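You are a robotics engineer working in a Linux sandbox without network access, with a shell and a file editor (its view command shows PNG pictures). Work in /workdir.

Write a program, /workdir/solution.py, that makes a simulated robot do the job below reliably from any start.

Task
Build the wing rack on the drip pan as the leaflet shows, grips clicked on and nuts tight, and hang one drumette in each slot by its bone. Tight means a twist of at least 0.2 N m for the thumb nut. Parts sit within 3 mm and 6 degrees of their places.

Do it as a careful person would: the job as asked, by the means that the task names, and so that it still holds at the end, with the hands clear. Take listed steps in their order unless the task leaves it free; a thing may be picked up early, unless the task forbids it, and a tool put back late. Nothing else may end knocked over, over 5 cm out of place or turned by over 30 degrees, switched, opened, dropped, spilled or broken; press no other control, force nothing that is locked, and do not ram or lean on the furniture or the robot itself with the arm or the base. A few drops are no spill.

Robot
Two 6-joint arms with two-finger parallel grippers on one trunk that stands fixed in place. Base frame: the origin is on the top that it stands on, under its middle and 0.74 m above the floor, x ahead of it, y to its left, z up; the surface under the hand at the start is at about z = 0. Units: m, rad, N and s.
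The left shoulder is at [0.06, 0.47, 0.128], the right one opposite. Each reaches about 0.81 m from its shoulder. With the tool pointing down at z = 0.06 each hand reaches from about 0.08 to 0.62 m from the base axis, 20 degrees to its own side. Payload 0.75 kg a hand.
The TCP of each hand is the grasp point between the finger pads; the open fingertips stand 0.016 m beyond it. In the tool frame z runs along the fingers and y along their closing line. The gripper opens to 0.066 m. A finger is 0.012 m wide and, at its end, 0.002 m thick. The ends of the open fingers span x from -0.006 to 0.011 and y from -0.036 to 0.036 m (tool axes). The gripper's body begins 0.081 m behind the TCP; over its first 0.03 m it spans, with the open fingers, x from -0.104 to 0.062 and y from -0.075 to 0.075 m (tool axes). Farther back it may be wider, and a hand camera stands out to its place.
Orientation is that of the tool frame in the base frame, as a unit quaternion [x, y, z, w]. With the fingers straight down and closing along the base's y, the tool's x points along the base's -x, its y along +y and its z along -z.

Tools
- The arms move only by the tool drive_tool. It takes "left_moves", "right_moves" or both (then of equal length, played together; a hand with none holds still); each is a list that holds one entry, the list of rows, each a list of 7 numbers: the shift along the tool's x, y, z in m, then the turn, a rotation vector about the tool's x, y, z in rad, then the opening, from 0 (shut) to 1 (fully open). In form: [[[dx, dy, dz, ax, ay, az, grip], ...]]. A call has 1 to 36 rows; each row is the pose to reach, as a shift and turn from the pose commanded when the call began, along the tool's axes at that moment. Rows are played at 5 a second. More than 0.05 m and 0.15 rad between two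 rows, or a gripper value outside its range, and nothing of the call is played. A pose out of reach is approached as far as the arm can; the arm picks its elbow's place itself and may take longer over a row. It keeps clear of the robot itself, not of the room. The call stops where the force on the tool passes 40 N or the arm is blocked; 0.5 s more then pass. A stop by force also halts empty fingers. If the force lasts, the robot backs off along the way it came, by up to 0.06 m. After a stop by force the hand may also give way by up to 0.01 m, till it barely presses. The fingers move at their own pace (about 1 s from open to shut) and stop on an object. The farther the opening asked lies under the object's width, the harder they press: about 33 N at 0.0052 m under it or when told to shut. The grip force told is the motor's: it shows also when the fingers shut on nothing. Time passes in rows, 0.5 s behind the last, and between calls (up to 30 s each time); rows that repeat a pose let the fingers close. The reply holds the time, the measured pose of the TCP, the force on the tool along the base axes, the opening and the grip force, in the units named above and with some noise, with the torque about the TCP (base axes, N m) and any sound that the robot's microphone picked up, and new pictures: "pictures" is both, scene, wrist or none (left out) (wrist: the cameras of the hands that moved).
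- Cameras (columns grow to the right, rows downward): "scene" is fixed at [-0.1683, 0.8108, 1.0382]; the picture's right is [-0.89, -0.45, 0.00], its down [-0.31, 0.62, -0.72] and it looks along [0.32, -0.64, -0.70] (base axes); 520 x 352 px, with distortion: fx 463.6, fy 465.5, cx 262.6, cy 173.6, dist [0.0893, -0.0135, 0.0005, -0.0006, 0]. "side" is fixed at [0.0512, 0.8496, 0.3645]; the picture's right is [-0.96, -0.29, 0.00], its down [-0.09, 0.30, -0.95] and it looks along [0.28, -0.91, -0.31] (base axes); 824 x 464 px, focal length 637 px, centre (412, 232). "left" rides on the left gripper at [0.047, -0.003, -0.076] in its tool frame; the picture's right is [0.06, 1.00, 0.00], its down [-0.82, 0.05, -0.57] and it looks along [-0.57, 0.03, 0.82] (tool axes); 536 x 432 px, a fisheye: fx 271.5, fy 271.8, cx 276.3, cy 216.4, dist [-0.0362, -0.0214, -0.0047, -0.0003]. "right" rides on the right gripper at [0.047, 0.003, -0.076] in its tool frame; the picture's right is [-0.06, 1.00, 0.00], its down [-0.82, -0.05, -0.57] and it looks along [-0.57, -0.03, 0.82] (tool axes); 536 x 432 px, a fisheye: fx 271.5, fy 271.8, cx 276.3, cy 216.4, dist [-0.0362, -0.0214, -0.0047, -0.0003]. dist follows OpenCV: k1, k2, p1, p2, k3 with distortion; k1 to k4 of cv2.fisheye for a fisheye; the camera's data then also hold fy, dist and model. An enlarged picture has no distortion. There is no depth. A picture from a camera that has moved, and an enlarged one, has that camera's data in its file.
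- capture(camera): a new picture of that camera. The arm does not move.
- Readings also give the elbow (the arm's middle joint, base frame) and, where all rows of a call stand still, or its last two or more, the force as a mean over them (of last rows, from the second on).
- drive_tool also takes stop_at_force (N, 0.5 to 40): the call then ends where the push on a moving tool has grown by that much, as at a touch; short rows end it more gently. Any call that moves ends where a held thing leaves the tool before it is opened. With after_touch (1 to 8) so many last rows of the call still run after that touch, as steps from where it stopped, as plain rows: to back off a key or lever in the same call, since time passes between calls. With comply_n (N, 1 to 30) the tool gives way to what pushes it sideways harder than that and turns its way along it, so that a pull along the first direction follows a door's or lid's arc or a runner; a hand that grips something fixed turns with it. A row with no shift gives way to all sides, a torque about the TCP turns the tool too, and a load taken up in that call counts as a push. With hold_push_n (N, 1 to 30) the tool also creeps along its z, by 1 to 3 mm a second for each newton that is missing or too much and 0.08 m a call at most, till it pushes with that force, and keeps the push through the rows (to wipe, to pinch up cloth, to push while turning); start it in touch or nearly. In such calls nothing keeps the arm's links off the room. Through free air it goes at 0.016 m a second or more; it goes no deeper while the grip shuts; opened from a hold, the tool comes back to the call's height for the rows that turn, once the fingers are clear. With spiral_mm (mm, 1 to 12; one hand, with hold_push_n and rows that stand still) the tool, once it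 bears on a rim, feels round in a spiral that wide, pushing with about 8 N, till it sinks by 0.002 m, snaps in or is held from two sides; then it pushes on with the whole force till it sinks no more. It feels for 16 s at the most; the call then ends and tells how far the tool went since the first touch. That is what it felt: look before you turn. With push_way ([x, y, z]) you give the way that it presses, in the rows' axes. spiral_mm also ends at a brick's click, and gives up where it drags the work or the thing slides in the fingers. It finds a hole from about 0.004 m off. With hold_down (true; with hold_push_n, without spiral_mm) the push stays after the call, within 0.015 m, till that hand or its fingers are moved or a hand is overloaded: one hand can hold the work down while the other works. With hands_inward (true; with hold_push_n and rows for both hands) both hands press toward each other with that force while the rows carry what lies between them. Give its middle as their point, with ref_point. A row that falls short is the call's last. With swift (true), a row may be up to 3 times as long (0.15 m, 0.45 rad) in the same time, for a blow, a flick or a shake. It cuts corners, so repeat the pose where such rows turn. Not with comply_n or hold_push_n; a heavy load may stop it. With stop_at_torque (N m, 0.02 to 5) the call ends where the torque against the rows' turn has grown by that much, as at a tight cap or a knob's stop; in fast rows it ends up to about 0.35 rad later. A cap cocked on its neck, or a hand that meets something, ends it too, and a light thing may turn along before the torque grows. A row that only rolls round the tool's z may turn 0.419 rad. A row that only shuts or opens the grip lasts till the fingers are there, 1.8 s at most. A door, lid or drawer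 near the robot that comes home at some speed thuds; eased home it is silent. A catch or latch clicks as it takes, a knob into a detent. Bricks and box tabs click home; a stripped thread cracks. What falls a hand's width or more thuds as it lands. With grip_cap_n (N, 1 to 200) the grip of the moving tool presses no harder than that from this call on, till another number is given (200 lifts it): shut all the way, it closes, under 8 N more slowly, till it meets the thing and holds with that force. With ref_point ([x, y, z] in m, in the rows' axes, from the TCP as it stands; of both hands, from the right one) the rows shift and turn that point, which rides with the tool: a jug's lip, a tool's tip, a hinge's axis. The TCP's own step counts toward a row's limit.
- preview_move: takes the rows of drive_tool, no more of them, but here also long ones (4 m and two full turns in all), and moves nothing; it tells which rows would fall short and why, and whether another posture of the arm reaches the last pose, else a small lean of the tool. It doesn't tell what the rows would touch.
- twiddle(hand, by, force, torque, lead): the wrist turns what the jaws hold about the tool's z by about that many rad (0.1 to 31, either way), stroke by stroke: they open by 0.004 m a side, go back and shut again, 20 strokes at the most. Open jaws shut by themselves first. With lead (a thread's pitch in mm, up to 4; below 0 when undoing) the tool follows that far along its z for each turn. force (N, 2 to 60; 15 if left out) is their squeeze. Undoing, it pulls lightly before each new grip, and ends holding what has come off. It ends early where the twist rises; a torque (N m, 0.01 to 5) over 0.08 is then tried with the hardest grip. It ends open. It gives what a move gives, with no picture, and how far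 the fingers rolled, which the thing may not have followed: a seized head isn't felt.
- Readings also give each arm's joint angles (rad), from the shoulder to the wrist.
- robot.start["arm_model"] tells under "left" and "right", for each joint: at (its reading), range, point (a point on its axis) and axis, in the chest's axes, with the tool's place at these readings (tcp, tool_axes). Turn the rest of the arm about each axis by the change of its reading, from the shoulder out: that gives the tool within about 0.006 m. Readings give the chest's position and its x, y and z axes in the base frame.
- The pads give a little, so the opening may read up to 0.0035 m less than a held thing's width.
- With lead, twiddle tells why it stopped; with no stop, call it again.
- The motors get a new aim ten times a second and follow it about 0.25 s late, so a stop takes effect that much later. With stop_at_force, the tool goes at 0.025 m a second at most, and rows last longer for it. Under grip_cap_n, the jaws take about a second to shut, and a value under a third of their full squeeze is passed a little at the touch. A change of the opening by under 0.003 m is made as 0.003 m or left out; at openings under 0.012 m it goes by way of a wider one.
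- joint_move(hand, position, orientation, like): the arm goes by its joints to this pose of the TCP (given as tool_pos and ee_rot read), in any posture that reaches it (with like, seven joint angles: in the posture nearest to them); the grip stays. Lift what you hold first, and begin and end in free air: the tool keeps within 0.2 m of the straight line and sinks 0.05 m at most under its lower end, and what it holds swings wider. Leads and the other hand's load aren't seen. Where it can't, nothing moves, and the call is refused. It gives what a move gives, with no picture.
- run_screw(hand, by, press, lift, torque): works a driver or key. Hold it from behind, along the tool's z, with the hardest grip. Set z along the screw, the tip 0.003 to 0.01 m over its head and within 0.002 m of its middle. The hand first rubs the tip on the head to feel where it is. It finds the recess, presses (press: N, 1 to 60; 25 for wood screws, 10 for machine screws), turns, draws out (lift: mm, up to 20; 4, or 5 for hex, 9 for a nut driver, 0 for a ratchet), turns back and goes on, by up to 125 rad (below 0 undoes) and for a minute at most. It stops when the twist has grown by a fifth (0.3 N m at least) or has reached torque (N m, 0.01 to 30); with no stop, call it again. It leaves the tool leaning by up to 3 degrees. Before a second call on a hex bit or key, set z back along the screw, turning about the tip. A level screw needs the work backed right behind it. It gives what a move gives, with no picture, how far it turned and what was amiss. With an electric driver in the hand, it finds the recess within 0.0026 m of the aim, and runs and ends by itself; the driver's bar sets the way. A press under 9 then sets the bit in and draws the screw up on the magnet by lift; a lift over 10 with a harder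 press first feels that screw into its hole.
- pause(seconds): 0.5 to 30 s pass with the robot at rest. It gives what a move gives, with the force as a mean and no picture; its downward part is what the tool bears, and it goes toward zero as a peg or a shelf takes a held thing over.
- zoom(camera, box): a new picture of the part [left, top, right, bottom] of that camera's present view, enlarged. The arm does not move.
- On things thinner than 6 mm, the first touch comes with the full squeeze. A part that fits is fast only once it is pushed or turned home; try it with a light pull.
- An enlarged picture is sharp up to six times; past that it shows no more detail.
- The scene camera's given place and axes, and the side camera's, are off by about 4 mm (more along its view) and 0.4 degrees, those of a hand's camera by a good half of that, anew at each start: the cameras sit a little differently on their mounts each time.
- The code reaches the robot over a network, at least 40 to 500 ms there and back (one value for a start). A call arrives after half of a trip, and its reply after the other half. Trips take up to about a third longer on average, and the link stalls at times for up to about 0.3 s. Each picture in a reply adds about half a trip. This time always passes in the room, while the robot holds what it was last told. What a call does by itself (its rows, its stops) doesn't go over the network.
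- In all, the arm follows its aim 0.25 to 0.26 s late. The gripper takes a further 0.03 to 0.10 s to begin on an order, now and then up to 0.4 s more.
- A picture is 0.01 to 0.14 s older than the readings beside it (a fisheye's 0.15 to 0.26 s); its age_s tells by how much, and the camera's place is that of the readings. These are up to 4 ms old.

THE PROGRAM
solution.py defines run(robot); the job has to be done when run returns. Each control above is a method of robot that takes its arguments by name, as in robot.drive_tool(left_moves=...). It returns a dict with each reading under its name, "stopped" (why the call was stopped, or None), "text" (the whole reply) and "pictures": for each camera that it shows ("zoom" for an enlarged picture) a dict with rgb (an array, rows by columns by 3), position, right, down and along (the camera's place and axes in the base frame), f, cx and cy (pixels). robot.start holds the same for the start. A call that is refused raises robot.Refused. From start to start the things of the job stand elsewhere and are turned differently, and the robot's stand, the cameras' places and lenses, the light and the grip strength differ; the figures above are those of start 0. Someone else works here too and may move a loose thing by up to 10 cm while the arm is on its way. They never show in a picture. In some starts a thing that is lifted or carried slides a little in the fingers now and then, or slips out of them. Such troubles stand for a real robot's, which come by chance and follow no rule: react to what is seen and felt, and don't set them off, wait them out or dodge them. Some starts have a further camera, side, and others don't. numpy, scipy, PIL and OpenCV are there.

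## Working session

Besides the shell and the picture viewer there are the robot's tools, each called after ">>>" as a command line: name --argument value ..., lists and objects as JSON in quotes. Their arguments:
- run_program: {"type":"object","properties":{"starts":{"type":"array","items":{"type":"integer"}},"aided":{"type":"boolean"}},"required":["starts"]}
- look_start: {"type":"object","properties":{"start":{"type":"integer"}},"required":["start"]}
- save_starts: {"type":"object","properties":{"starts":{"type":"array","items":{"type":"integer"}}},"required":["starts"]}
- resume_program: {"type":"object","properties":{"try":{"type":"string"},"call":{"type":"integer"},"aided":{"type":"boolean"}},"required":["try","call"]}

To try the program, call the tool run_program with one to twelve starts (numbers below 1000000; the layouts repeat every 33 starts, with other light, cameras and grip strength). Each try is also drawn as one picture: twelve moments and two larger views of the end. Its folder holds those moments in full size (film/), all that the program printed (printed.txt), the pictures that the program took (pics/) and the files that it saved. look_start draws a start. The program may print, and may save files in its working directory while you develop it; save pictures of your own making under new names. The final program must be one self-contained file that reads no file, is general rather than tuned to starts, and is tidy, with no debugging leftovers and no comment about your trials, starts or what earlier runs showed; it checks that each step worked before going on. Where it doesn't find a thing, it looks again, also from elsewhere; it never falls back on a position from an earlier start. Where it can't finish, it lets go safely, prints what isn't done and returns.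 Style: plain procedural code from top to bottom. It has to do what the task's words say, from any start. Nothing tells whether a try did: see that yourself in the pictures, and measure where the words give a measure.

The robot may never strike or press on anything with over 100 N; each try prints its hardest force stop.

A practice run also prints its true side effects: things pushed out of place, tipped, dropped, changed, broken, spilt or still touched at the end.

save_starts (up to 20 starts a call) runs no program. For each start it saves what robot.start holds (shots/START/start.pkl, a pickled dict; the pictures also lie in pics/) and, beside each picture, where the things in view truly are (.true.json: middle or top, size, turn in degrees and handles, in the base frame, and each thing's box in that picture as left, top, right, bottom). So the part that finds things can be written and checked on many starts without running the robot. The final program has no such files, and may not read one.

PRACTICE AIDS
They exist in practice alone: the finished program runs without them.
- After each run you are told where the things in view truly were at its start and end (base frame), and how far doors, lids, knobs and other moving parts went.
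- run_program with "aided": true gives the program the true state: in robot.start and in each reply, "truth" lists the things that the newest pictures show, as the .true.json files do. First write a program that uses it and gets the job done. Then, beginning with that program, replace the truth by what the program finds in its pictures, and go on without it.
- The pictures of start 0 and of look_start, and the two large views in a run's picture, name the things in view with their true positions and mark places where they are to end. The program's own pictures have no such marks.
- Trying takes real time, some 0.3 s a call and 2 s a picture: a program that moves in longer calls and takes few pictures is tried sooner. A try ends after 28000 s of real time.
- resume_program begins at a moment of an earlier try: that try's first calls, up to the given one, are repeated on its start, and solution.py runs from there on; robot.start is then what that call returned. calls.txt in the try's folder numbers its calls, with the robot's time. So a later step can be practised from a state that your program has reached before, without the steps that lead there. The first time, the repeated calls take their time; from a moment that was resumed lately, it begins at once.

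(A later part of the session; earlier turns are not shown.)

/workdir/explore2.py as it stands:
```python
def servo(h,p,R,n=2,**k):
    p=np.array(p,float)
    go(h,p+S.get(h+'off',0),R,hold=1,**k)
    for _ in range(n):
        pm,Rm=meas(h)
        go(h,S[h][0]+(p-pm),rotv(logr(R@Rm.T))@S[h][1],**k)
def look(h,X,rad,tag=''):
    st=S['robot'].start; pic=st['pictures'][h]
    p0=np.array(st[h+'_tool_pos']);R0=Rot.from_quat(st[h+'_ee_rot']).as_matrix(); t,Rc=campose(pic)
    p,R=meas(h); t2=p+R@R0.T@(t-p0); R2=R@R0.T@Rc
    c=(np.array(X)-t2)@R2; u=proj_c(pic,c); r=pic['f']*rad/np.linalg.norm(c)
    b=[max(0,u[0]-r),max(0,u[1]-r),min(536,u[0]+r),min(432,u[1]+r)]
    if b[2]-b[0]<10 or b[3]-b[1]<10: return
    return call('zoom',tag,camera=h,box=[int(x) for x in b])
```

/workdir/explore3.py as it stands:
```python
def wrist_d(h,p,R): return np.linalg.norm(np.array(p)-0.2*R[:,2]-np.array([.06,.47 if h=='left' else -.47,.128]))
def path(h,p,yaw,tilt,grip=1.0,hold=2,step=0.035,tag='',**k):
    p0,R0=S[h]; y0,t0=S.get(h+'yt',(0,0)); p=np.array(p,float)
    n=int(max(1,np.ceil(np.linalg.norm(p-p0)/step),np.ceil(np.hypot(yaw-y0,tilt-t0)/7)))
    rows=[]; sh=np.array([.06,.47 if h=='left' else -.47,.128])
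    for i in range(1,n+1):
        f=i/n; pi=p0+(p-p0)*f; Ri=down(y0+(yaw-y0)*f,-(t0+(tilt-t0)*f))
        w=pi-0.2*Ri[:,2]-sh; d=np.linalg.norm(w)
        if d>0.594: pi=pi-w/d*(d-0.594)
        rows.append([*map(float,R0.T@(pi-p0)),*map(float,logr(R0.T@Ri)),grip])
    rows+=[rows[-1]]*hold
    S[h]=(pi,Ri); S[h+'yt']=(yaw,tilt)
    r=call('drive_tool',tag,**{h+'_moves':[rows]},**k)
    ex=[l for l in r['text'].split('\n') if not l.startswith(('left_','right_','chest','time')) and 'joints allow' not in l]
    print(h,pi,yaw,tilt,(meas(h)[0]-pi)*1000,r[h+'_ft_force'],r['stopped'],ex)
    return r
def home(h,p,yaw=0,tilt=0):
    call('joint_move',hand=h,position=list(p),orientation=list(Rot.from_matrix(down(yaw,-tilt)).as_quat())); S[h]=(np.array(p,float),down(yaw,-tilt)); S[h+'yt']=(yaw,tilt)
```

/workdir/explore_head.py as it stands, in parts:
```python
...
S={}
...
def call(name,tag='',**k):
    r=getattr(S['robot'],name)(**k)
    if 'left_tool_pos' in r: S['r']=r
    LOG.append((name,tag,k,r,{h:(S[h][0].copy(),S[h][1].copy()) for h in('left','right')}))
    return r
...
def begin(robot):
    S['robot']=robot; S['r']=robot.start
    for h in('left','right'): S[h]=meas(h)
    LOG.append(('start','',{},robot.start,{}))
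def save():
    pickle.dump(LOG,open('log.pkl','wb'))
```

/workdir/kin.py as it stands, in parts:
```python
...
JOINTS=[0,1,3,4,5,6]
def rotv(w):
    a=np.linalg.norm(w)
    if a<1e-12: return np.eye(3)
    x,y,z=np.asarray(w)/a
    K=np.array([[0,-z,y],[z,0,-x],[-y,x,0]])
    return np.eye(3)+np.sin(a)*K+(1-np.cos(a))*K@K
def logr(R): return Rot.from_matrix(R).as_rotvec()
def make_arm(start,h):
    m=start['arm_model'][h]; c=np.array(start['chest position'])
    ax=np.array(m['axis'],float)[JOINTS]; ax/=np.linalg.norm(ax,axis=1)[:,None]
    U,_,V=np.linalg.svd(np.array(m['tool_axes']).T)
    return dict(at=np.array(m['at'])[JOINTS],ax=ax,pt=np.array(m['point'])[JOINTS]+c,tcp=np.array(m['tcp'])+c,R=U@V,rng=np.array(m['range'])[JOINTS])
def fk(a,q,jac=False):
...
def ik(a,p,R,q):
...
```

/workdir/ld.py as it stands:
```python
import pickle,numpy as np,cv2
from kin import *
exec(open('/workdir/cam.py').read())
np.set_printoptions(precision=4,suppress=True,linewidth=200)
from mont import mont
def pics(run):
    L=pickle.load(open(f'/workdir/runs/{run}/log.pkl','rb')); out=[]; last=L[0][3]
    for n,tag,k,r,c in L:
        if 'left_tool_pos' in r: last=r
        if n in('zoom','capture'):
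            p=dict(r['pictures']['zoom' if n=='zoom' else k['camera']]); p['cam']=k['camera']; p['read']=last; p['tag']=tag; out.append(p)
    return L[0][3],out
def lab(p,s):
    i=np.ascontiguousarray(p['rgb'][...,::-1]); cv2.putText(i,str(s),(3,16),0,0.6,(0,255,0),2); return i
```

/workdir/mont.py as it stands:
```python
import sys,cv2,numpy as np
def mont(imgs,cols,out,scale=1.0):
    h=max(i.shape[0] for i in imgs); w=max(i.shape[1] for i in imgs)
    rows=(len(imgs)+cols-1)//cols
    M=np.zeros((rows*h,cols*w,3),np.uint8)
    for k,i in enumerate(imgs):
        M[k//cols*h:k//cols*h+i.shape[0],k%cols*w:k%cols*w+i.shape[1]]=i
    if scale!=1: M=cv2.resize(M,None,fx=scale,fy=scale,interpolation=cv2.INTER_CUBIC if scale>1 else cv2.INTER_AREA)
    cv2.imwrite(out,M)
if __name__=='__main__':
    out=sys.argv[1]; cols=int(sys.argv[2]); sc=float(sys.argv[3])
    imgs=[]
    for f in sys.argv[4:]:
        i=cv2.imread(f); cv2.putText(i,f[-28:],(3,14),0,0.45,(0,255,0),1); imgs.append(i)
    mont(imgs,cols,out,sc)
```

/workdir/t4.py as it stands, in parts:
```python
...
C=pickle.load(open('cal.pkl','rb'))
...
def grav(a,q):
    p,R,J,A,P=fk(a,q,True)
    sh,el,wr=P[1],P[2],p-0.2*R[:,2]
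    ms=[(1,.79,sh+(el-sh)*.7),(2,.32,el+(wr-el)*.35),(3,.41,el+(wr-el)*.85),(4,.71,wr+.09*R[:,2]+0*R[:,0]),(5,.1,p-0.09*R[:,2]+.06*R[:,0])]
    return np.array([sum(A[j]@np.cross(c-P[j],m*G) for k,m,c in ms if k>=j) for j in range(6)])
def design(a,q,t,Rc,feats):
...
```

```bash
cd /workdir; cat > t5.py <<'E'
from t4 import *
for feats in ['']:
    for run,(am,ch,D) in C.items():
        c=np.array([.373,-.04 if run[-1]=='0' else .06,0.015])
        for h in('right','left'):
            a=make_arm({'arm_model':am,'chest position':ch},h); d=[x for x in D if x[0]==h]
            X=[design(a,x[1],*x[3],feats) for x in d]; sg=X[0][1]; nm=X[0][2]; A=np.array([x[0] for x in X]); y=np.array([x[4] for x in d])
            for k,x in enumerate(d):
                v=c-x[3][0]; T=np.eye(6); T[:3,3:]=-np.array([[0,-v[2],v[1]],[v[2],0,-v[0]],[-v[1],v[0],0]]); A[k]=T@A[k]; y[k]=T@y[k]
            s=np.r_[.0002,.0002,.0006,[.003]*3]; w=np.ones(len(d))
            for it in range(10):
                Aw=(A/s[:,None]*w[:,None,None]).reshape(-1,len(sg)); yw=(y/s*w[:,None]).ravel()
                th=np.linalg.solve(Aw.T@Aw+np.diag(1/sg**2),Aw.T@yw); r=y-A@th; w=1/np.sqrt(1+((r/s)**2).mean(1))
            print(run,h,'med res mm',np.median(np.abs(r[:,:3]),0)*1000,'deg',np.degrees(np.median(np.abs(r[:,3:]),0)))
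            print('   ',' '.join(f'{n}={v*1000:.1f}' for n,v in zip(nm,th)))
            if h=='right':
              for k,x in enumerate(d): print(k,x[1].round(2),grav(a,x[1]).round(2),(r[k,:3]*1000).round(1),np.degrees(r[k,3:]).round(2),round(x[6],2))
E
python3 t5.py
```

```text
007_start0 right med res mm [0.23   0.2578 0.3387] deg [0.1348 0.1939 0.0691]
    o0=-9.1 o1=-0.8 o2=-2.8 o3=-3.4 o4=37.4 o5=18.7 mx=-0.2 my=0.3 mz=0.4 rx=1.2 ry=0.3 rz=0.6 px=1.1 py=1.5 pz=0.1 pyaw=8.9
0 [ 1.01  0.41  1.22 -0.    1.54  2.36] [ 0.    7.35  3.76 -0.04  0.02  0.  ] [-0.2 -0.   0. ] [-0.03  0.26  0.02] 0.62
1 [ 0.83  0.26  1.43  0.15  0.98 -0.31] [ 0.    6.76  3.99 -0.08  0.28 -0.  ] [ 0.   0.  -0.2] [0.18 0.24 0.09] 0.69
2 [ 0.71  0.56  1.01  0.25  1.67 -1.82] [ 0.    7.98  3.68 -0.13 -0.05 -0.  ] [ 0.3 -0.3  0. ] [-0.12  0.29 -0.05] 0.68
3 [1.14 0.04 1.74 0.   1.39 1.83] [ 0.    5.15  3.65 -0.06 -0.    0.  ] [ 0.  -0.5 -0.6] [ 0.18  0.02 -0.17] 0.63
4 [ 0.66  0.4   1.22  0.47  1.32 -1.15] [ 0.    7.39  3.86 -0.27  0.11 -0.  ] [ 0.1 -0.  -0.3] [0.09 0.33 0.04] 0.66
5 [ 1.31  0.13  1.55 -0.    1.49  0.93] [ 0.    5.68  3.66 -0.05 -0.06  0.  ] [-0.   0.2 -0. ] [-0.32  0.27  0.26] 0.59
6 [ 1.12 -0.33  2.09 -0.17  1.2   0.69] [0.   2.9  3.76 0.08 0.09 0.  ] [ 1.3  0.8 -1.5] [-0.01  0.29  0.01] 0.62
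7 [ 1.4   0.34  1.31 -0.    1.52  2.  ] [ 0.    6.92  3.74 -0.05  0.01  0.  ] [-0.5  0.2  0.2] [-0.58  0.4   0.1 ] 0.62
8 [ 1.3   0.64  0.83 -0.52  1.73  1.58] [ 0.    8.32  3.67  0.31 -0.02  0.  ] [0.1 0.4 0.7] [-0.04  0.44 -0.09] 0.58
9 [ 0.06 -0.01  1.74  0.26  1.39 -1.44] [ 0.    4.87  3.69 -0.13 -0.   -0.  ] [-0.5  1.2 -3.8] [-0.12 -0.09  0.03] 0.55
10 [ 1.1   0.4   1.11 -0.    1.66  0.4 ] [ 0.    7.17  3.66 -0.02 -0.08  0.  ] [-0.3  0.   0.4] [-0.01  0.12 -0.03] 0.65
11 [ 0.66  0.16  1.66  0.53  1.26 -1.48] [ 0.    5.88  3.68 -0.29  0.01 -0.  ] [-0.6 -0.5 -0.3] [-0.11  0.28  0.  ] 0.64
12 [ 0.78  0.25  1.42 -0.    1.49 -1.46] [ 0.    6.39  3.69  0.06 -0.03 -0.  ] [ 0.  -0.3 -0.4] [-0.13  0.22  0.04] 0.62
13 [1.35 0.04 1.72 0.   1.4  0.76] [ 0.    5.1   3.61 -0.04 -0.06  0.  ] [ 0.4  0.5 -0.6] [0.01 0.19 0.13] 0.63
14 [ 1.14  0.72  0.77 -0.48  1.48  1.18] [0.   8.81 3.82 0.29 0.1  0.  ] [0.  0.1 1.3] [ 0.04  0.44 -0.03] 0.58
15 [ 0.02 -0.39  2.25  0.46  1.55 -2.1 ] [ 0.    2.23  3.43 -0.27 -0.17 -0.  ] [-1.1 -4.3 -0.4] [-1.58 -0.44  0.51] 0.48
16 [0.94 0.16 1.46 0.13 1.65 0.86] [ 0.    5.8   3.6  -0.14 -0.13  0.  ] [-0.3 -0.4  0.2] [-0.4   0.1   0.07] 0.66
17 [0.83 0.4  1.14 0.   1.62 0.76] [ 0.    7.21  3.68 -0.04 -0.06  0.  ] [ 0.1 -0.  -0.8] [ 0.43 -0.14 -0.01] 0.61
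18 [ 0.82  0.64  0.82 -0.    1.71 -1.85] [ 0.    8.36  3.71  0.06 -0.   -0.  ] [0.  0.2 0.1] [0.14 0.37 0.11] 0.55
19 [ 0.67  0.15  1.54  0.52  1.43 -1.52] [ 0.    5.88  3.73 -0.3  -0.   -0.  ] [ 0.7 -1.5 -0.8] [-0.22  0.15  0.08] 0.66
20 [ 1.36  0.11  1.65 -0.    1.41  0.51] [ 0.    5.47  3.61 -0.03 -0.07  0.  ] [-0.1 -0.   0.3] [0.08 0.13 0.01] 0.69
21 [ 0.83  0.34  1.19 -0.16  1.69 -1.23] [ 0.    6.86  3.65  0.17 -0.08 -0.  ] [ 0.1 -0.1  0.1] [ 0.41 -0.15  0.02] 0.59
22 [ 1.04  0.5   1.05  0.    1.61 -0.86] [ 0.    7.72  3.68  0.04 -0.06 -0.  ] [-0.1 -0.   0.8] [-0.04  0.04 -0.12] 0.66
23 [ 1.01  0.6   0.83  0.    1.74 -1.41] [ 0.    8.17  3.67  0.06 -0.03 -0.  ] [0.  0.1 0.4] [ 0.22  0.22 -0.05] 0.68
24 [ 0.61 -0.35  2.04 -0.    1.47 -0.76] [ 0.    2.67  3.66  0.04 -0.05 -0.  ] [-0.3 -1.1  0.2] [-0.58  0.08  0.12] 0.63
25 [ 0.79  0.61  0.82 -0.    1.74  0.36] [ 0.    8.14  3.62 -0.02 -0.07  0.  ] [ 0.3 -0.2 -0. ] [0.04 0.23 0.  ] 0.6
26 [ 1.35 -0.07  1.93 -0.46  1.    1.05] [0.   4.55 3.78 0.22 0.14 0.  ] [ 0.3  0.3 -0.2] [ 0.11  0.17 -0.01] 0.66
27 [ 1.14  0.67  0.71 -0.    1.78  2.44] [ 0.    8.5   3.7  -0.04  0.02  0.  ] [-0.1  0.2  0.7] [-0.2   0.17 -0.16] 0.61
28 [ 0.9   0.35  1.31 -0.    1.51 -0.99] [ 0.    6.95  3.67  0.05 -0.06 -0.  ] [ 0.  -0.1 -0.1] [ 0.58 -0.08  0.05] 0.66
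29 [ 0.88  0.52  1.   -0.    1.65 -1.3 ] [ 0.    7.83  3.7   0.06 -0.04 -0.  ] [0.1 0.3 0.2] [ 0.08  0.17 -0.07] 0.63
30 [1.04 0.09 1.59 0.   1.49 1.84] [ 0.    5.49  3.71 -0.06 -0.01  0.  ] [-0.3 -0.7  0. ] [-0.03  0.17 -0.25] 0.57
31 [ 1.21  0.01  1.7  -0.44  1.16  1.04] [0.   5.16 3.87 0.24 0.14 0.  ] [ 0.6  0.4 -0.6] [0.35 0.6  0.41] 0.58
32 [ 1.12  0.18  1.48  0.    1.5  -0.43] [ 0.    5.98  3.65  0.02 -0.07 -0.  ] [-0.2  0.2  0.2] [0.11 0.13 0.1 ] 0.6
33 [0.83 0.03 1.62 0.16 1.45 1.92] [ 0.    5.17  3.77 -0.17  0.05  0.  ] [-0.7 -0.4 -0.3] [-0.27  0.46  0.05] 0.69
34 [ 1.04  0.72  0.68 -0.    1.77 -0.85] [ 0.    8.59  3.62  0.04 -0.06 -0.  ] [ 0.5 -0.2  0.6] [ 0.11  0.09 -0.12] 0.72
35 [ 1.12  0.06  1.69  0.    1.42 -0.07] [ 0.    5.2   3.6   0.   -0.08 -0.  ] [ 0.3  0.3 -0.7] [ 0.14 -0.06 -0.17] 0.69
36 [ 1.18  0.41  1.39 -0.    1.36  1.17] [ 0.    7.19  3.6  -0.05 -0.04  0.  ] [-0.2  0.5 -0.3] [-0.14  0.21  0.06] 0.64
007_start0 left med res mm [0.1605 0.2079 0.2456] deg [0.2049 0.094  0.053 ]
    o0=-16.5 o1=-2.7 o2=1.7 o3=22.7 o4=21.9 o5=32.5 mx=2.5 my=-0.0 mz=-3.4 rx=0.6 ry=-0.8 rz=-0.9 px=0.7 py=-1.0 pz=0.2 pyaw=-9.4
007_start4 right med res mm [0.3269 0.3575 0.6259] deg [0.1977 0.1597 0.0965]
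    o0=2.4 o1=0.6 o2=-1.6 o3=-11.5 o4=12.1 o5=24.9 mx=1.8 my=0.5 mz=0.4 rx=-2.3 ry=1.4 rz=0.7 px=0.4 py=0.6 pz=0.2 pyaw=2.2
0 [ 0.56 -0.13  1.89  0.17  0.89 -0.35] [ 0.    4.36  3.97 -0.08  0.29  0.  ] [ 0.7 -2.   0.1] [-0.51  0.62 -0.08] 0.54
1 [ 0.71  0.55  1.02  0.25  1.66 -1.82] [ 0.    7.95  3.68 -0.13 -0.05 -0.  ] [-0.3 -0.2  0.4] [-0.11  0.19 -0.28] 0.58
2 [ 1.24  0.39  1.25 -0.    1.52  1.83] [ 0.    7.18  3.73 -0.06 -0.    0.  ] [ 0.4 -0.3 -0.8] [ 0.17 -0.46 -0.35] 0.59
3 [ 0.29  0.    1.77  0.5   1.21 -1.28] [ 0.    5.02  3.78 -0.28  0.08 -0.  ] [ 0.5 -4.5 -0.3] [-0.    0.44  0.45] 0.47
4 [ 1.31  0.12  1.55 -0.    1.49  0.93] [ 0.    5.64  3.66 -0.05 -0.05  0.  ] [-0.1 -0.   0.2] [0.02 0.04 0.26] 0.63
5 [ 1.23 -0.06  1.81 -0.44  1.12  1.02] [0.   4.7  3.86 0.23 0.15 0.  ] [ 0.7  0.3 -0.9] [ 0.44 -0.24  0.53] 0.59
6 [ 1.12 -0.34  2.1  -0.17  1.2   0.7 ] [0.   2.86 3.77 0.08 0.09 0.  ] [0.3 0.2 1.7] [-0.19  0.72  0.05] 0.56
7 [ 1.3   0.63  0.83 -0.52  1.73  1.58] [ 0.    8.29  3.68  0.31 -0.02  0.  ] [ 0.2  0.1 -0.2] [-0.03 -0.01  0.01] 0.57
8 [1.02 0.22 1.45 0.05 1.66 0.34] [ 0.    6.04  3.53 -0.06 -0.19  0.  ] [ 1.   1.3 -1.9] [0.12 0.01 0.13] 0.58
9 [ 0.07 -0.01  1.74  0.26  1.39 -1.44] [ 0.    4.88  3.7  -0.13  0.   -0.  ] [-0.6 -1.7  0.1] [-0.62  0.51  0.04] 0.49
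10 [ 1.11  0.4   1.1  -0.    1.67  0.41] [ 0.    7.19  3.66 -0.02 -0.07  0.  ] [ 0.   0.4 -0.2] [0.27 0.38 0.1 ] 0.6
11 [ 0.66  0.16  1.65  0.53  1.26 -1.48] [ 0.    5.9   3.68 -0.29  0.01 -0.  ] [ 0.2 -1.   1.2] [-0.49  0.1  -0.01] 0.57
12 [ 0.77  0.25  1.42  0.    1.49 -1.47] [ 0.    6.41  3.7   0.06 -0.02 -0.  ] [ 0.  -0.3  0.4] [-0.48  0.02  0.01] 0.57
13 [1.34 0.04 1.73 0.   1.39 0.75] [ 0.    5.08  3.6  -0.04 -0.06  0.  ] [-2.2 -2.4  0.8] [0.23 0.07 0.75] 0.55
14 [ 1.13  0.73  0.76 -0.48  1.48  1.18] [0.   8.83 3.82 0.28 0.1  0.  ] [ 0.1 -0.   0.7] [ 0.08  0.79 -0.02] 0.51
15 [ 0.81  0.66  0.82  0.    1.71 -1.85] [ 0.    8.43  3.71  0.05 -0.01 -0.  ] [ 0.4  0.1 -0. ] [ 0.02  0.23 -0.25] 0.6
16 [ 0.66  0.15  1.54  0.52  1.43 -1.52] [ 0.    5.88  3.72 -0.3  -0.01 -0.  ] [-0.1 -1.2  1.3] [-0.54 -0.   -0.19] 0.59
17 [ 1.36  0.1   1.64 -0.    1.42  0.5 ] [ 0.    5.48  3.62 -0.03 -0.07  0.  ] [-0.9 -0.   0.1] [-0.17 -0.    0.09] 0.56
18 [ 0.83  0.34  1.19 -0.17  1.7  -1.24] [ 0.    6.87  3.65  0.17 -0.08 -0.  ] [-0.1 -0.1  0.1] [-0.17  0.09  0.02] 0.59
19 [ 1.04  0.5   1.05 -0.    1.62 -0.85] [ 0.    7.72  3.68  0.05 -0.06 -0.  ] [-0.  -0.9  0.9] [ 0.41 -0.08  0.37] 0.61
20 [ 1.01  0.6   0.82 -0.    1.74 -1.41] [ 0.    8.17  3.67  0.06 -0.03 -0.  ] [0.2 0.4 0.5] [-0.31 -0.05 -0.08] 0.66
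21 [ 0.69  0.36  1.2  -0.    1.61 -2.02] [ 0.    7.07  3.74  0.05  0.   -0.  ] [0.2 0.2 0.6] [-0.36  0.13 -0.06] 0.53
22 [ 0.87  0.52  0.99 -0.    1.66 -1.31] [ 0.    7.84  3.7   0.06 -0.04 -0.  ] [0.1 0.3 0.3] [-0.09  0.07  0.08] 0.57
23 [1.16 0.47 1.07 0.   1.65 1.83] [ 0.    7.58  3.72 -0.06 -0.01  0.  ] [-0.2 -0.2 -0.3] [-0.07 -0.02 -0.13] 0.59
24 [ 0.42  0.21  1.41  0.23  1.67 -2.04] [ 0.    6.11  3.66 -0.12 -0.08 -0.  ] [-2.7  2.7  0.5] [ 0.14 -0.87 -1.07] 0.58
25 [ 1.21 -0.01  1.72 -0.44  1.15  1.04] [0.   5.04 3.88 0.24 0.14 0.  ] [ 1.   0.4 -1.1] [ 0.62 -0.36  0.29] 0.61
26 [ 1.12  0.19  1.47  0.    1.5  -0.43] [ 0.    6.01  3.65  0.02 -0.07 -0.  ] [-0.4 -0.7  0.6] [ 0.5  -0.18  0.55] 0.64
27 [ 0.94  0.36  1.27  0.    1.53 -0.86] [ 0.    6.98  3.68  0.04 -0.05 -0.  ] [-0.   0.2 -0. ] [-0.36  0.02 -0.17] 0.7
28 [ 1.12  0.06  1.69  0.    1.42 -0.07] [ 0.    5.22  3.6   0.   -0.08 -0.  ] [-1.1 -1.6  1.7] [-0.76 -0.09  0.01] 0.6
29 [ 1.09  0.58  0.78  0.    1.81 -2.07] [ 0.    8.06  3.66  0.05  0.01 -0.  ] [-0.3  0.2  0.8] [-0.07 -0.01  0.01] 0.6
30 [ 1.44 -0.11  1.87 -0.26  1.38  1.51] [ 0.    4.21  3.67  0.12 -0.01  0.  ] [-3.7 -2.8  1.3] [-0.57  0.23 -0.06] 0.52
31 [ 1.16  0.12  1.72 -0.47  1.03  1.09] [0.   5.73 3.78 0.23 0.13 0.  ] [ 0.3 -0.4 -0.8] [-0.19 -0.26 -0.1 ] 0.64
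32 [ 1.12  0.49  1.1  -0.    1.58  1.49] [ 0.    7.68  3.72 -0.06 -0.02  0.  ] [-0.3  0.  -0.2] [-0.01 -0.16 -0.09] 0.55
33 [ 0.44 -0.02  1.68  0.11  1.27 -0.44] [ 0.    4.94  3.82 -0.05  0.1  -0.  ] [-1.   4.1 -0.6] [-0.21 -0.44  0.03] 0.53
34 [ 0.78  0.55  0.86  0.    1.76 -1.9 ] [ 0.    7.97  3.69  0.06 -0.   -0.  ] [-3.9  2.6 -2.7] [ 0.47 -0.23 -0.7 ] 0.56
35 [ 0.97  0.3   1.31  0.03  1.31 -0.12] [ 0.    6.82  3.84 -0.02  0.1  -0.  ] [ 0.3  0.8 -0.7] [0.2  0.28 0.33] 0.58
36 [1.25 0.82 0.67 0.   1.67 1.24] [ 0.    9.04  3.69 -0.06 -0.04  0.  ] [ 0.   0.3 -0.7] [ 0.03 -0.07  0.06] 0.65
007_start4 left med res mm [0.1696 0.1797 0.2326] deg [0.1711 0.2076 0.0565]
    o0=-13.7 o1=-5.4 o2=-0.0 o3=33.0 o4=4.9 o5=23.1 mx=-1.6 my=0.4 mz=2.0 rx=-1.4 ry=3.4 rz=-0.6 px=-0.3 py=0.5 pz=0.1 pyaw=-1.6
```

```bash
cd /workdir; python3 -c "
from ld import *
L=pickle.load(open('runs/007_start0/log.pkl','rb'))
st=L[0][3]
print({k:v for k,v in st['pictures']['right'].items() if k!='rgb'})
print(st['arm_model']['right'])
for n,tag,k,r,c in L[1:6]:
    print(n,{a:b for a,b in k.items() if 'moves' not in a}); print(r['text'][:1500]); print(r.keys())
"; cat runs/007_start0/calls.txt | head -8
```

```text
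{'position': array([ 0.2446, -0.2974,  0.4161]), 'right': array([ 0.0577,  0.9983, -0.0117]), 'down': array([ 0.8252, -0.0411,  0.5635]), 'along': array([ 0.562 , -0.0421, -0.826 ]), 'f': 271.5, 'cx': 276.3, 'cy': 216.4, 'fy': 271.8, 'dist': array([-0.0362, -0.0214, -0.0047, -0.0003]), 'model': 'fisheye', 'age_s': 0.19}
{'at': [0.63129, -0.17, 0.0, 1.3823, -0.00052, 1.94901, 0.62727], 'range': [[-3.05433, 3.05433], [-1.81514, 1.22173], [0.0, 0.0], [0.03491, 3.10669], [-3.05433, 3.05433], [-1.8326, 2.19911], [-3.05433, 3.05433]], 'point': [[0.06, -0.47, -0.048], [0.06, -0.47, 0.0], [0.06, -0.47, 0.0], [0.0664, -0.4653, 0.3058], [0.2176, -0.3548, 0.376], [0.2932, -0.2995, 0.4111], [0.2915, -0.3008, 0.3064]], 'axis': [[0.0, 0.0, 1.0], [-0.5902, 0.8073, 0.0], [0.0, 0.0, 0.0], [-0.5902, 0.8073, 0.0], [0.7559, 0.5526, 0.351], [-0.59, 0.8074, -0.0005], [-0.0155, -0.012, -0.9998]], 'slides': [False, False, False, False, False, False, False], 'tcp': [0.2901, -0.3019, 0.2114], 'tool_axes': [[-0.9999, -0.0028, 0.0147], [-0.003, 0.9999, -0.0119], [-0.0147, -0.012, -0.9998]]}
joint_move {'hand': 'left', 'position': [0.3, 0.33, 0.25], 'orientation': [np.float64(0.0), np.float64(1.0), np.float64(0.0), np.float64(0.0)]}
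time: 1.9
left_tool_pos: [0.3006, 0.3279, 0.2452]
left_ee_rot: [0.0, 1.0, 0.004, -0.009]
left_ft_force: [2.1, -1.6, 1.1]
left_wrist_torque: [0.06, 0.0, 0.02]
left_grip_width: 0.0659
left_gripper_force: 0.1
left_joint angles: [0.532, -0.25, 0.0, 1.782, 0.002, 1.63, 0.531]
left_elbow: [0.046, 0.4781, 0.4329]
right_tool_pos: [0.2904, -0.3021, 0.3395]
right_ee_rot: [-0.001, 1.0, -0.007, -0.007]
right_ft_force: [0.2, 0.2, -0.5]
right_wrist_torque: [0.02, 0.0, 0.02]
right_grip_width: 0.0659
right_gripper_force: 0.1
right_joint angles: [0.632, -0.169, 0.0, 1.382, -0.003, 1.95, 0.628]
right_elbow: [0.066, -0.4652, 0.434]
chest position: [0.0002, -0.0, 0.1279]
chest axes: [[1.0, 0.0, 0.0], [0.0, 1.0, 0.0], [0.0, 0.0, 1.0]]
dict_keys(['stopped', 'text', 'time', 'left_tool_pos', 'left_ee_rot', 'left_ft_force', 'left_wrist_torque', 'left_grip_width', 'left_gripper_force', 'left_joint angles', 'left_elbow', 'right_tool_pos', 'right_ee_rot', 'right_ft_force', 'right_wrist_torque', 'right_grip_width', 'right_gripper_force', 'right_joint angles', 'right_elbow', 'chest position', 'chest axes', 'truth', 'pictures'])
joint_move {'hand': 'right', 'position': [0.3, -0.33, 0.25], 'orientation': [np.float64(0.0), np.float64(1.0), np.float64(0.0), np.float64(0.0)]}
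time: 3.2
left_tool_pos: [0.3002, 0.3283, 0.2447]
left_ee_rot: [0.0, 1.0, 0.004, -0.01]
left_ft_force: [1.7, -1.9, 1.5]
left_wrist_torque: [-0.03, 0.04, 0.01]
left_grip_width: 0.0659
left_gripper_force: 0.1
left_joint angles: [0.532, -0.25, 0.0, 1.784, 0.002, 1.628, 0.531]
left_elbow: [0.046, 0.4781, 0.4329]
right_tool_pos: [0.3005, -0.3277, 0.2459]
right_ee_rot: [-0.001, 1.0, -0.007, -0.009]
right_ft_force: [2.1, 1.3, 1.9]
right_wrist_torque: [0.05, 0.03, -0.05]
right_grip_width: 0.0659
right_gripper_force: 0.2
right_joint angles: [0.536, -0.248, 0.0, 1.778, -0.003, 1.634, 0.534]
right_elbow: [0.0461, -0.4779, 0.4328]
chest position: [0.0002, -0.0, 0.1279]
chest axes: [[1.0, 0.0, 0.0], [0.0, 1.0, 0.0], [0.0, 0.0, 1.0]]
dict_keys(['stopped', 'text', 'time', 'left_tool_pos', 'left_ee_rot', 'left_ft_force', 'left_wrist_torque', 'left_grip_width', 'left_gripper_force', 'left_joint angles', 'left_elbow', 'right_tool_pos', 'right_ee_rot', 'right_ft_force', 'right_wrist_torque', 'right_grip_width', 'right_gripper_force', 'right_joint angles', 'right_elbow', 'chest position', 'chest axes', 'truth', 'pictures'])
drive_tool {}
time: 6.6
left_tool_pos: [0.3001, 0.3287, 0.2444]
left_ee_rot: [0.0, 1.0, 0.005, -0.01]
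left_ft_force: [1.9, -2.1, 2.3]
left_mean force: [1.73, -1.32, 1.29]
left_wrist_torque: [0.01, 0.04, 0.05]
left_grip_width: 0.0659
left_gripper_force: 0.1
left_joint angles: [0.531, -0.251, 0.0, 1.785, 0.002, 1.628, 0.531]
left_elbow: [0.0452, 0.4789, 0.4328]
right_tool_pos: [0.3112, -0.0733, 0.1631]
right_ee_rot: [0.625, 0.781, -0.011, 0.002]
right_ft_force: [-1.9, -4.1, -1.0]
right_mean force: [-2.31, -3.5, -1.23]
right_wrist_torque: [0.06, 0.0, 0.04]
right_grip_width: 0.0659
right_gripper_force: 0.1
right_joint angles: [1.007, 0.412, 0.0, 1.215, -0.002, 1.538, 2.356]
right_elbow: [0.1531, -0.3219, 0.379]
right joints allow a turn about the tool's z of: [0.698, -5.411]
chest position: [0.0002, -0.0, 0.1279]
chest axes: [[1.0, 0.0, 0.0], [0.0, 1.0, 0.0], [0.0, 0.0, 1.0]]
dict_keys(['stopped', 'text', 'time', 'left_tool_pos', 'left_ee_rot', 'left_ft_force', 'left_mean force', 'left_wrist_torque', 'left_grip_width', 'left_gripper_force', 'left_joint angles', 'left_elbow', 'right_tool_pos', 'right_ee_rot', 'right_ft_force', 'right_mean force', 'right_wrist_torque', 'right_grip_width', 'right_gripper_force', 'right_joint angles', 'right_elbow', "right joints allow a turn about the tool's z of", 'chest position', 'chest axes', 'truth', 'pictures'])
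capture {'camera': 'right'}
taken
dict_keys(['stopped', 'text', 'taken', 'truth', 'pictures'])
drive_tool {}
time: 12.0
left_tool_pos: [0.2998, 0.3291, 0.2442]
left_ee_rot: [0.0, 1.0, 0.005, -0.01]
left_ft_force: [1.7, -1.1, 1.5]
left_mean force: [1.53, -1.11, 0.5]
left_wrist_torque: [0.02, 0.02, 0.0]
left_grip_width: 0.0659
left_gripper_force: 0.0
left_joint angles: [0.531, -0.253, 0.0, 1.787, 0.002, 1.628, 0.531]
left_elbow: [0.0452, 0.4789, 0.4328]
right_tool_pos: [0.3933, -0.0663, 0.1891]
right_ee_rot: [-0.501, 0.831, 0.129, 0.205]
right_ft_force: [2.1, 2.6, 0.9]
right_mean force: [2.57, 3.27, 0.4]
right_wrist_torque: [-0.07, 0.02, -0.04]
right_grip_width: 0.0659
right_gripper_force: 0.0
right_joint angles: [0.833, 0.26, 0.0, 1.433, 0.152, 0.981, -0.307]
right_elbow: [0.1511, -0.3702, 0.4031]
right joints allow a turn about the tool's z of: [3.316, -2.618]
chest position: [0.0002, -0.0, 0.1279]
chest axes: [[1.0, 0.0, 0.0], [0.0, 1.0, 0.0], [0.0, 0.0, 1.0]]
dict_keys(['stopped', 'text', 'time', 'left_tool_pos', 'left_ee_rot', 'left_ft_force', 'left_mean force', 'left_wrist_torque', 'left_grip_width', 'left_gripper_force', 'left_joint angles', 'left_elbow', 'right_tool_pos', 'right_ee_rot', 'right_ft_force', 'right_mean force', 'right_wrist_torque', 'right_grip_width', 'right_gripper_force', 'right_joint angles', 'right_elbow', "right joints allow a turn about the tool's z of", 'chest position', 'chest axes', 'truth', 'pictures'])
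1 1.9 s joint_move
2 3.2 s joint_move
3 6.6 s drive_tool
4 6.8 s capture
5 12.0 s drive_tool
6 12.2 s capture
7 15.8 s drive_tool
8 15.9 s capture
```

```bash
cd /workdir; cat > t6.py <<'E'
from t4 import *
for run in('007_start0','007_start4'):
  L=pickle.load(open(f'runs/{run}/log.pkl','rb')); st=L[0][3]
  for h in('right','left'):
    a=make_arm(st,h); rows=[]; qp=None; E=[]
    for n,tag,k,r,c in L[1:]:
        if n=='drive_tool' and h+'_moves' in k:
            q=np.array(r[h+'_joint angles'])[JOINTS]; qc,e=ik(a,*c[h],q)
            mv=np.array(k[h+'_moves'][0]); 
            E.append(np.r_[(fk(a,q)[0]-r[h+'_tool_pos'])*1000])
            if qp is not None and len(mv)>3:
                p0,R0=cp; qq,_=ik(a,p0+R0@mv[-4,:3],R0@rotv(mv[-4,3:6]),qc)
                rows.append((qc-q,grav(a,q),qc-qq))
            qp=q; cp=c[h]
    d,g,v=map(np.array,zip(*rows)); print(run,h,len(d),'fk err',np.mean(E,0),np.std(E,0))
    for j in range(6):
        m=np.abs(v[:,j])>.012
        A=np.c_[g[m,j],np.sign(v[m,j]),np.ones(m.sum())]; y=d[m,j]*1000; w=np.ones(len(y))
        for it in range(6):
            th=np.linalg.solve((A.T*w)@A+1e-3*np.eye(3),(A.T*w)@y); r=y-A@th; w=1/(1+(r/1.5)**2)
        print(' j',j,m.sum(),'mrad/Nm, db, const',th.round(2),'res',np.median(np.abs(r)).round(2),np.abs(r).max().round(1))
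E
python3 t6.py
```

```text
007_start0 right 37 fk err [ 0.1351 -0.0158 -0.0398] [0.2696 0.1757 0.3488]
 j 0 25 mrad/Nm, db, const [0.   3.51 1.  ] res 2.07 9.0
 j 1 30 mrad/Nm, db, const [-2.3  11.17 -2.34] res 1.82 10.2
 j 2 33 mrad/Nm, db, const [  4.87   9.51 -28.24] res 3.47 20.4
 j 3 21 mrad/Nm, db, const [-15.13   1.21   1.36] res 0.99 5.7
 j 4 26 mrad/Nm, db, const [-13.02  -0.91   1.31] res 2.52 9.2
 j 5 37 mrad/Nm, db, const [ 1.75  6.24 -1.13] res 2.74 11.3
007_start0 left 36 fk err [ 0.0885 -0.0166 -0.2027] [0.2375 0.1751 0.2876]
 j 0 29 mrad/Nm, db, const [0.   3.18 0.05] res 1.19 5.5
 j 1 29 mrad/Nm, db, const [-4.06 12.65  9.94] res 2.67 19.0
 j 2 29 mrad/Nm, db, const [  7.     8.61 -35.89] res 4.68 19.5
 j 3 22 mrad/Nm, db, const [-18.     1.63   0.6 ] res 0.52 7.8
 j 4 27 mrad/Nm, db, const [-22.73   1.66  -0.11] res 2.84 15.0
 j 5 32 mrad/Nm, db, const [-6.7   5.43  1.44] res 2.09 7.5
007_start4 right 37 fk err [0.2366 0.0357 0.1833] [0.2663 0.2443 0.2919]
 j 0 33 mrad/Nm, db, const [0.   3.17 0.63] res 1.4 13.6
 j 1 30 mrad/Nm, db, const [-2.16  9.43 -3.56] res 2.55 10.7
 j 2 31 mrad/Nm, db, const [-7.29  5.59 18.13] res 2.43 16.3
 j 3 24 mrad/Nm, db, const [-5.85  2.55  0.25] res 1.04 6.2
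 j 4 30 mrad/Nm, db, const [1.96 0.81 0.24] res 2.62 9.4
 j 5 37 mrad/Nm, db, const [0.39 5.2  0.98] res 2.04 11.9
007_start4 left 36 fk err [0.2001 0.0763 0.1924] [0.2542 0.2849 0.3461]
 j 0 24 mrad/Nm, db, const [ 0.    4.04 -0.56] res 2.1 5.9
 j 1 29 mrad/Nm, db, const [-3.09 10.8   4.13] res 2.56 11.4
 j 2 29 mrad/Nm, db, const [-5.43  7.75  9.72] res 3.01 12.6
 j 3 23 mrad/Nm, db, const [-16.52   0.86   1.1 ] res 1.72 4.5
 j 4 26 mrad/Nm, db, const [-13.81   1.02  -0.67] res 2.86 7.6
 j 5 36 mrad/Nm, db, const [ 4.44  5.24 -0.68] res 2.06 5.3
```

```bash
cd /workdir; cat > e4.py <<'E'
def goq(h,qs,grip=1.0,tag='',**k):
    p0,R0=S[h]; rows=[]
    for q in qs:
        p,R=fk(S['a'],q); rows.append([*map(float,R0.T@(p-p0)),*map(float,logr(R0.T@R)),grip])
    S[h]=(p,R); return call('drive_tool',(tag,q),**{h+'_moves':[rows]},**k)
def run(robot):
    begin(robot); h='right'; a=S['a']=make_arm(robot.start,h)
    home('left',[.25,.36,.28]); home(h,[.33,-.1,.14])
    q0,_=ik(a,*S[h],np.array(S['r'][h+'_joint angles'])[JOINTS])
    call('pause',('w',q0),seconds=5)
    for d in list(range(3,31,3))+list(range(27,-31,-3))+list(range(-27,1,3)):
        goq(h,[q0+d*.001],tag='stair')
    for s in(30,-30):
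        goq(h,[q0+s*.001],tag='step')
        for t in(.5,.5,1,2,4,8,16): call('pause',('creep',q0+s*.001),seconds=t)
    rng=np.random.default_rng(0); db=np.array([4,11,9,3,3,6])*.001
    for k in range(16):
        q=q0+rng.uniform(-.03,.03,6)
        goq(h,[q,q]+[q+db*f for f in ((2,-1.7,1.4,-1.1,.8,-.5,0) if k%2 else (1.5,1.5,-1.2,-1.2,1,1,-.8,-.8,0))],tag='dither%d'%(k%2))
        call('pause',('after',q),seconds=1)
    home(h,[.10,-.2,.10],yaw=-90)
    q0,_=ik(a,*S[h],np.array(S['r'][h+'_joint angles'])[JOINTS])
    for g in(1,.7,.45,.25,.1,0):
        goq(h,[q0]*5,grip=g,tag='grip'); call('capture','f',camera=h); call('zoom','f',camera=h,box=[150,80,400,330])
    save()
E
cat kin.py cam.py explore_head.py explore2.py explore3.py e4.py > solution.py
```

```text
(no output)
```

>>> run_program --starts '[0,4]'

```text
start 0: the program crashed; ended at 80 s after 52 calls; force stops 0; side effects: none; picture: runs/008_start0/film.png
truly, at the start (base frame, m): drip pan middle [0.373, -0.04, 0.019], turned -90.0 degrees; steam cup middle [0.094, -0.151, 0.014], turned -116.0 degrees; rack post middle [0.416, -0.235, 0.07], turned -93.0 degrees; rack post middle [0.504, -0.24, 0.07], turned -93.0 degrees; slotted rack plate middle [0.321, 0.145, 0.03], turned -90.0 degrees; glazed drumette middle [0.192, 0.358, 0.047], turned 104.0 degrees; glazed drumette middle [0.207, 0.298, 0.047], turned 171.0 degrees; glazed drumette middle [0.256, 0.374, 0.047], turned -122.0 degrees; glazed drumette middle [0.272, 0.314, 0.047], turned -55.0 degrees; glazed drumette middle [0.321, 0.391, 0.047], turned 12.0 degrees; glazed drumette middle [0.336, 0.331, 0.047], turned 79.0 degrees; glazed drumette middle [0.285, -0.425, 0.047], turned 144.0 degrees; glazed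 drumette middle [0.309, -0.482, 0.047], turned -149.0 degrees; glazed drumette middle [0.346, -0.4, 0.047], turned -82.0 degrees; glazed drumette middle [0.371, -0.456, 0.047], turned -15.0 degrees; glazed drumette middle [0.407, -0.373, 0.047], turned 52.0 degrees
truly, at the end (base frame, m): drip pan middle [0.373, -0.04, 0.019], turned -90.0 degrees; steam cup middle [0.094, -0.151, 0.014], turned -116.0 degrees; rack post middle [0.416, -0.235, 0.07], turned -93.0 degrees; rack post middle [0.504, -0.24, 0.07], turned -93.0 degrees; slotted rack plate middle [0.321, 0.145, 0.03], turned -90.0 degrees; glazed drumette middle [0.192, 0.358, 0.047], turned 104.0 degrees; glazed drumette middle [0.207, 0.298, 0.047], turned 171.0 degrees; glazed drumette middle [0.256, 0.374, 0.047], turned -122.0 degrees; glazed drumette middle [0.272, 0.314, 0.047], turned -55.0 degrees; glazed drumette middle [0.321, 0.391, 0.047], turned 12.0 degrees; glazed drumette middle [0.336, 0.331, 0.047], turned 79.0 degrees; glazed drumette middle [0.285, -0.425, 0.047], turned 144.0 degrees; glazed drumette middle [0.309, -0.482, 0.047], turned -149.0 degrees; glazed drumette middle [0.346, -0.4, 0.047], turned -82.0 degrees; glazed drumette middle [0.371, -0.456, 0.047], turned -15.0 degrees; glazed drumette middle [0.407, -0.373, 0.047], turned 52.0 degrees
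Traceback (most recent call last):
  File "solution.py", line 142, in run
    goq(h,[q0+s*.001],tag='step')
    ~~~^^^^^^^^^^^^^^^^^^^^^^^^^^
  File "solution.py", line 133, in goq
    S[h]=(p,R); return call('drive_tool',(tag,q),**{h+'_moves':[rows]},**k)
                       ~~~~^^^^^^^^^^^^^^^^^^^^^^^^^^^^^^^^^^^^^^^^^^^^^^^^
  File "solution.py", line 76, in call
    r=getattr(S['robot'],name)(**k)
Refused: row 1 steps farther than a row can; nothing moved

start 4: the program crashed; ended at 85 s after 52 calls; force stops 0; side effects: none; picture: runs/008_start4/film.png
truly, at the start (base frame, m): drip pan middle [0.373, 0.06, 0.019], turned -90.0 degrees; steam cup middle [0.355, -0.467, 0.014], turned -63.0 degrees; rack post middle [0.364, -0.141, 0.07], turned -90.0 degrees; rack post middle [0.452, -0.141, 0.07], turned -90.0 degrees; slotted rack plate middle [0.362, 0.247, 0.03], turned -90.0 degrees; glazed drumette middle [0.227, 0.467, 0.047], turned 77.0 degrees; glazed drumette middle [0.212, 0.406, 0.047], turned 144.0 degrees; glazed drumette middle [0.29, 0.452, 0.047], turned -149.0 degrees; glazed drumette middle [0.277, 0.391, 0.047], turned -82.0 degrees; glazed drumette middle [0.356, 0.438, 0.047], turned -15.0 degrees; glazed drumette middle [0.342, 0.378, 0.047], turned 52.0 degrees; glazed drumette middle [0.248, -0.262, 0.047], turned 124.0 degrees; glazed drumette middle [0.251, -0.324, 0.047], turned -169.0 degrees; glazed drumette middle [0.314, -0.26, 0.047], turned -102.0 degrees; glazed drumette middle [0.318, -0.321, 0.047], turned -35.0 degrees; glazed drumette middle [0.381, -0.256, 0.047], turned 32.0 degrees
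truly, at the end (base frame, m): drip pan middle [0.373, 0.06, 0.019], turned -90.0 degrees; steam cup middle [0.355, -0.467, 0.014], turned -63.0 degrees; rack post middle [0.364, -0.141, 0.07], turned -90.0 degrees; rack post middle [0.452, -0.141, 0.07], turned -90.0 degrees; slotted rack plate middle [0.362, 0.247, 0.03], turned -90.0 degrees; glazed drumette middle [0.227, 0.467, 0.047], turned 77.0 degrees; glazed drumette middle [0.212, 0.406, 0.047], turned 144.0 degrees; glazed drumette middle [0.29, 0.452, 0.047], turned -149.0 degrees; glazed drumette middle [0.277, 0.391, 0.047], turned -82.0 degrees; glazed drumette middle [0.356, 0.438, 0.047], turned -15.0 degrees; glazed drumette middle [0.342, 0.378, 0.047], turned 52.0 degrees; glazed drumette middle [0.248, -0.262, 0.047], turned 124.0 degrees; glazed drumette middle [0.251, -0.324, 0.047], turned -169.0 degrees; glazed drumette middle [0.314, -0.26, 0.047], turned -102.0 degrees; glazed drumette middle [0.318, -0.321, 0.047], turned -35.0 degrees; glazed drumette middle [0.381, -0.256, 0.047], turned 32.0 degrees
Traceback (most recent call last):
  File "solution.py", line 142, in run
    goq(h,[q0+s*.001],tag='step')
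    ~~~^^^^^^^^^^^^^^^^^^^^^^^^^^
  File "solution.py", line 133, in goq
    S[h]=(p,R); return call('drive_tool',(tag,q),**{h+'_moves':[rows]},**k)
                       ~~~~^^^^^^^^^^^^^^^^^^^^^^^^^^^^^^^^^^^^^^^^^^^^^^^^
  File "solution.py", line 76, in call
    r=getattr(S['robot'],name)(**k)
Refused: row 1 steps farther than a row can; nothing moved
```

```bash
cd /workdir; ls -la --time-style=full-iso runs/008*/ | head -30
```

```text
runs/008_start0/:
total 1168
drwxr-xr-x  4 agent agent    4096 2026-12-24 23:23:59.221559475 +0000 .
drwxr-xr-x 10 agent agent    4096 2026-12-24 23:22:47.201556032 +0000 ..
-rw-r--r--  1 agent agent    1019 1970-01-01 00:00:00.000000000 +0000 calls.txt
drwxr-xr-x  2 agent agent    4096 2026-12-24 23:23:59.185559473 +0000 film
-rw-r--r--  1 agent agent 1160006 1970-01-01 00:00:00.000000000 +0000 film.png
drwxr-xr-x  2 agent agent    4096 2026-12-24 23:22:47.741104461 +0000 pics
-rw-r--r--  1 agent agent     877 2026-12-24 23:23:51.389559101 +0000 printed.txt
-rw-r--r--  1 agent agent    7444 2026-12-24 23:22:47.208011927 +0000 solution.py

runs/008_start4/:
total 1088
drwxr-xr-x  4 agent agent    4096 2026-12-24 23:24:01.429559581 +0000 .
drwxr-xr-x 10 agent agent    4096 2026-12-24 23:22:47.201556032 +0000 ..
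-rw-r--r--  1 agent agent    1018 1970-01-01 00:00:00.000000000 +0000 calls.txt
drwxr-xr-x  2 agent agent    4096 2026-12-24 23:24:01.373559578 +0000 film
-rw-r--r--  1 agent agent 1078835 1970-01-01 00:00:00.000000000 +0000 film.png
drwxr-xr-x  2 agent agent    4096 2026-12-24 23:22:47.589697296 +0000 pics
-rw-r--r--  1 agent agent     877 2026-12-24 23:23:53.781559215 +0000 printed.txt
-rw-r--r--  1 agent agent    7444 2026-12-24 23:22:47.067839648 +0000 solution.py
```

```bash
cd /workdir; sed -i 's/for s in(30,-30)/for s in(20,-20)/; s/uniform(-.03,.03,6)/uniform(-.015,.015,6)/; s/^def run(robot):/def run(robot):\n    try: run2(robot)\n    finally: save()\ndef run2(robot):/' e4.py; cat kin.py cam.py explore_head.py explore2.py explore3.py e4.py > solution.py
```

```text
(no output)
```

>>> run_program --starts '[0]'

```text
start 0: the program ran to its end; ended at 202 s after 110 calls; force stops 0; side effects: none; picture: runs/009_start0/film.png
truly, at the start (base frame, m): drip pan middle [0.373, -0.04, 0.019], turned -90.0 degrees; steam cup middle [0.094, -0.151, 0.014], turned -116.0 degrees; rack post middle [0.416, -0.235, 0.07], turned -93.0 degrees; rack post middle [0.504, -0.24, 0.07], turned -93.0 degrees; slotted rack plate middle [0.321, 0.145, 0.03], turned -90.0 degrees; glazed drumette middle [0.192, 0.358, 0.047], turned 104.0 degrees; glazed drumette middle [0.207, 0.298, 0.047], turned 171.0 degrees; glazed drumette middle [0.256, 0.374, 0.047], turned -122.0 degrees; glazed drumette middle [0.272, 0.314, 0.047], turned -55.0 degrees; glazed drumette middle [0.321, 0.391, 0.047], turned 12.0 degrees; glazed drumette middle [0.336, 0.331, 0.047], turned 79.0 degrees; glazed drumette middle [0.285, -0.425, 0.047], turned 144.0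 degrees; glazed drumette middle [0.309, -0.482, 0.047], turned -149.0 degrees; glazed drumette middle [0.346, -0.4, 0.047], turned -82.0 degrees; glazed drumette middle [0.371, -0.456, 0.047], turned -15.0 degrees; glazed drumette middle [0.407, -0.373, 0.047], turned 52.0 degrees
truly, at the end (base frame, m): drip pan middle [0.373, -0.04, 0.019], turned -90.0 degrees; steam cup middle [0.094, -0.151, 0.014], turned -116.0 degrees; rack post middle [0.416, -0.235, 0.07], turned -93.0 degrees; rack post middle [0.504, -0.24, 0.07], turned -93.0 degrees; slotted rack plate middle [0.321, 0.145, 0.03], turned -90.0 degrees; glazed drumette middle [0.192, 0.358, 0.047], turned 104.0 degrees; glazed drumette middle [0.207, 0.298, 0.047], turned 171.0 degrees; glazed drumette middle [0.256, 0.374, 0.047], turned -122.0 degrees; glazed drumette middle [0.272, 0.314, 0.047], turned -55.0 degrees; glazed drumette middle [0.321, 0.391, 0.047], turned 12.0 degrees; glazed drumette middle [0.336, 0.331, 0.047], turned 79.0 degrees; glazed drumette middle [0.285, -0.425, 0.047], turned 144.0 degrees; glazed drumette middle [0.309, -0.482, 0.047], turned -149.0 degrees; glazed drumette middle [0.346, -0.4, 0.047], turned -82.0 degrees; glazed drumette middle [0.371, -0.456, 0.047], turned -15.0 degrees; glazed drumette middle [0.407, -0.373, 0.047], turned 52.0 degrees
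```

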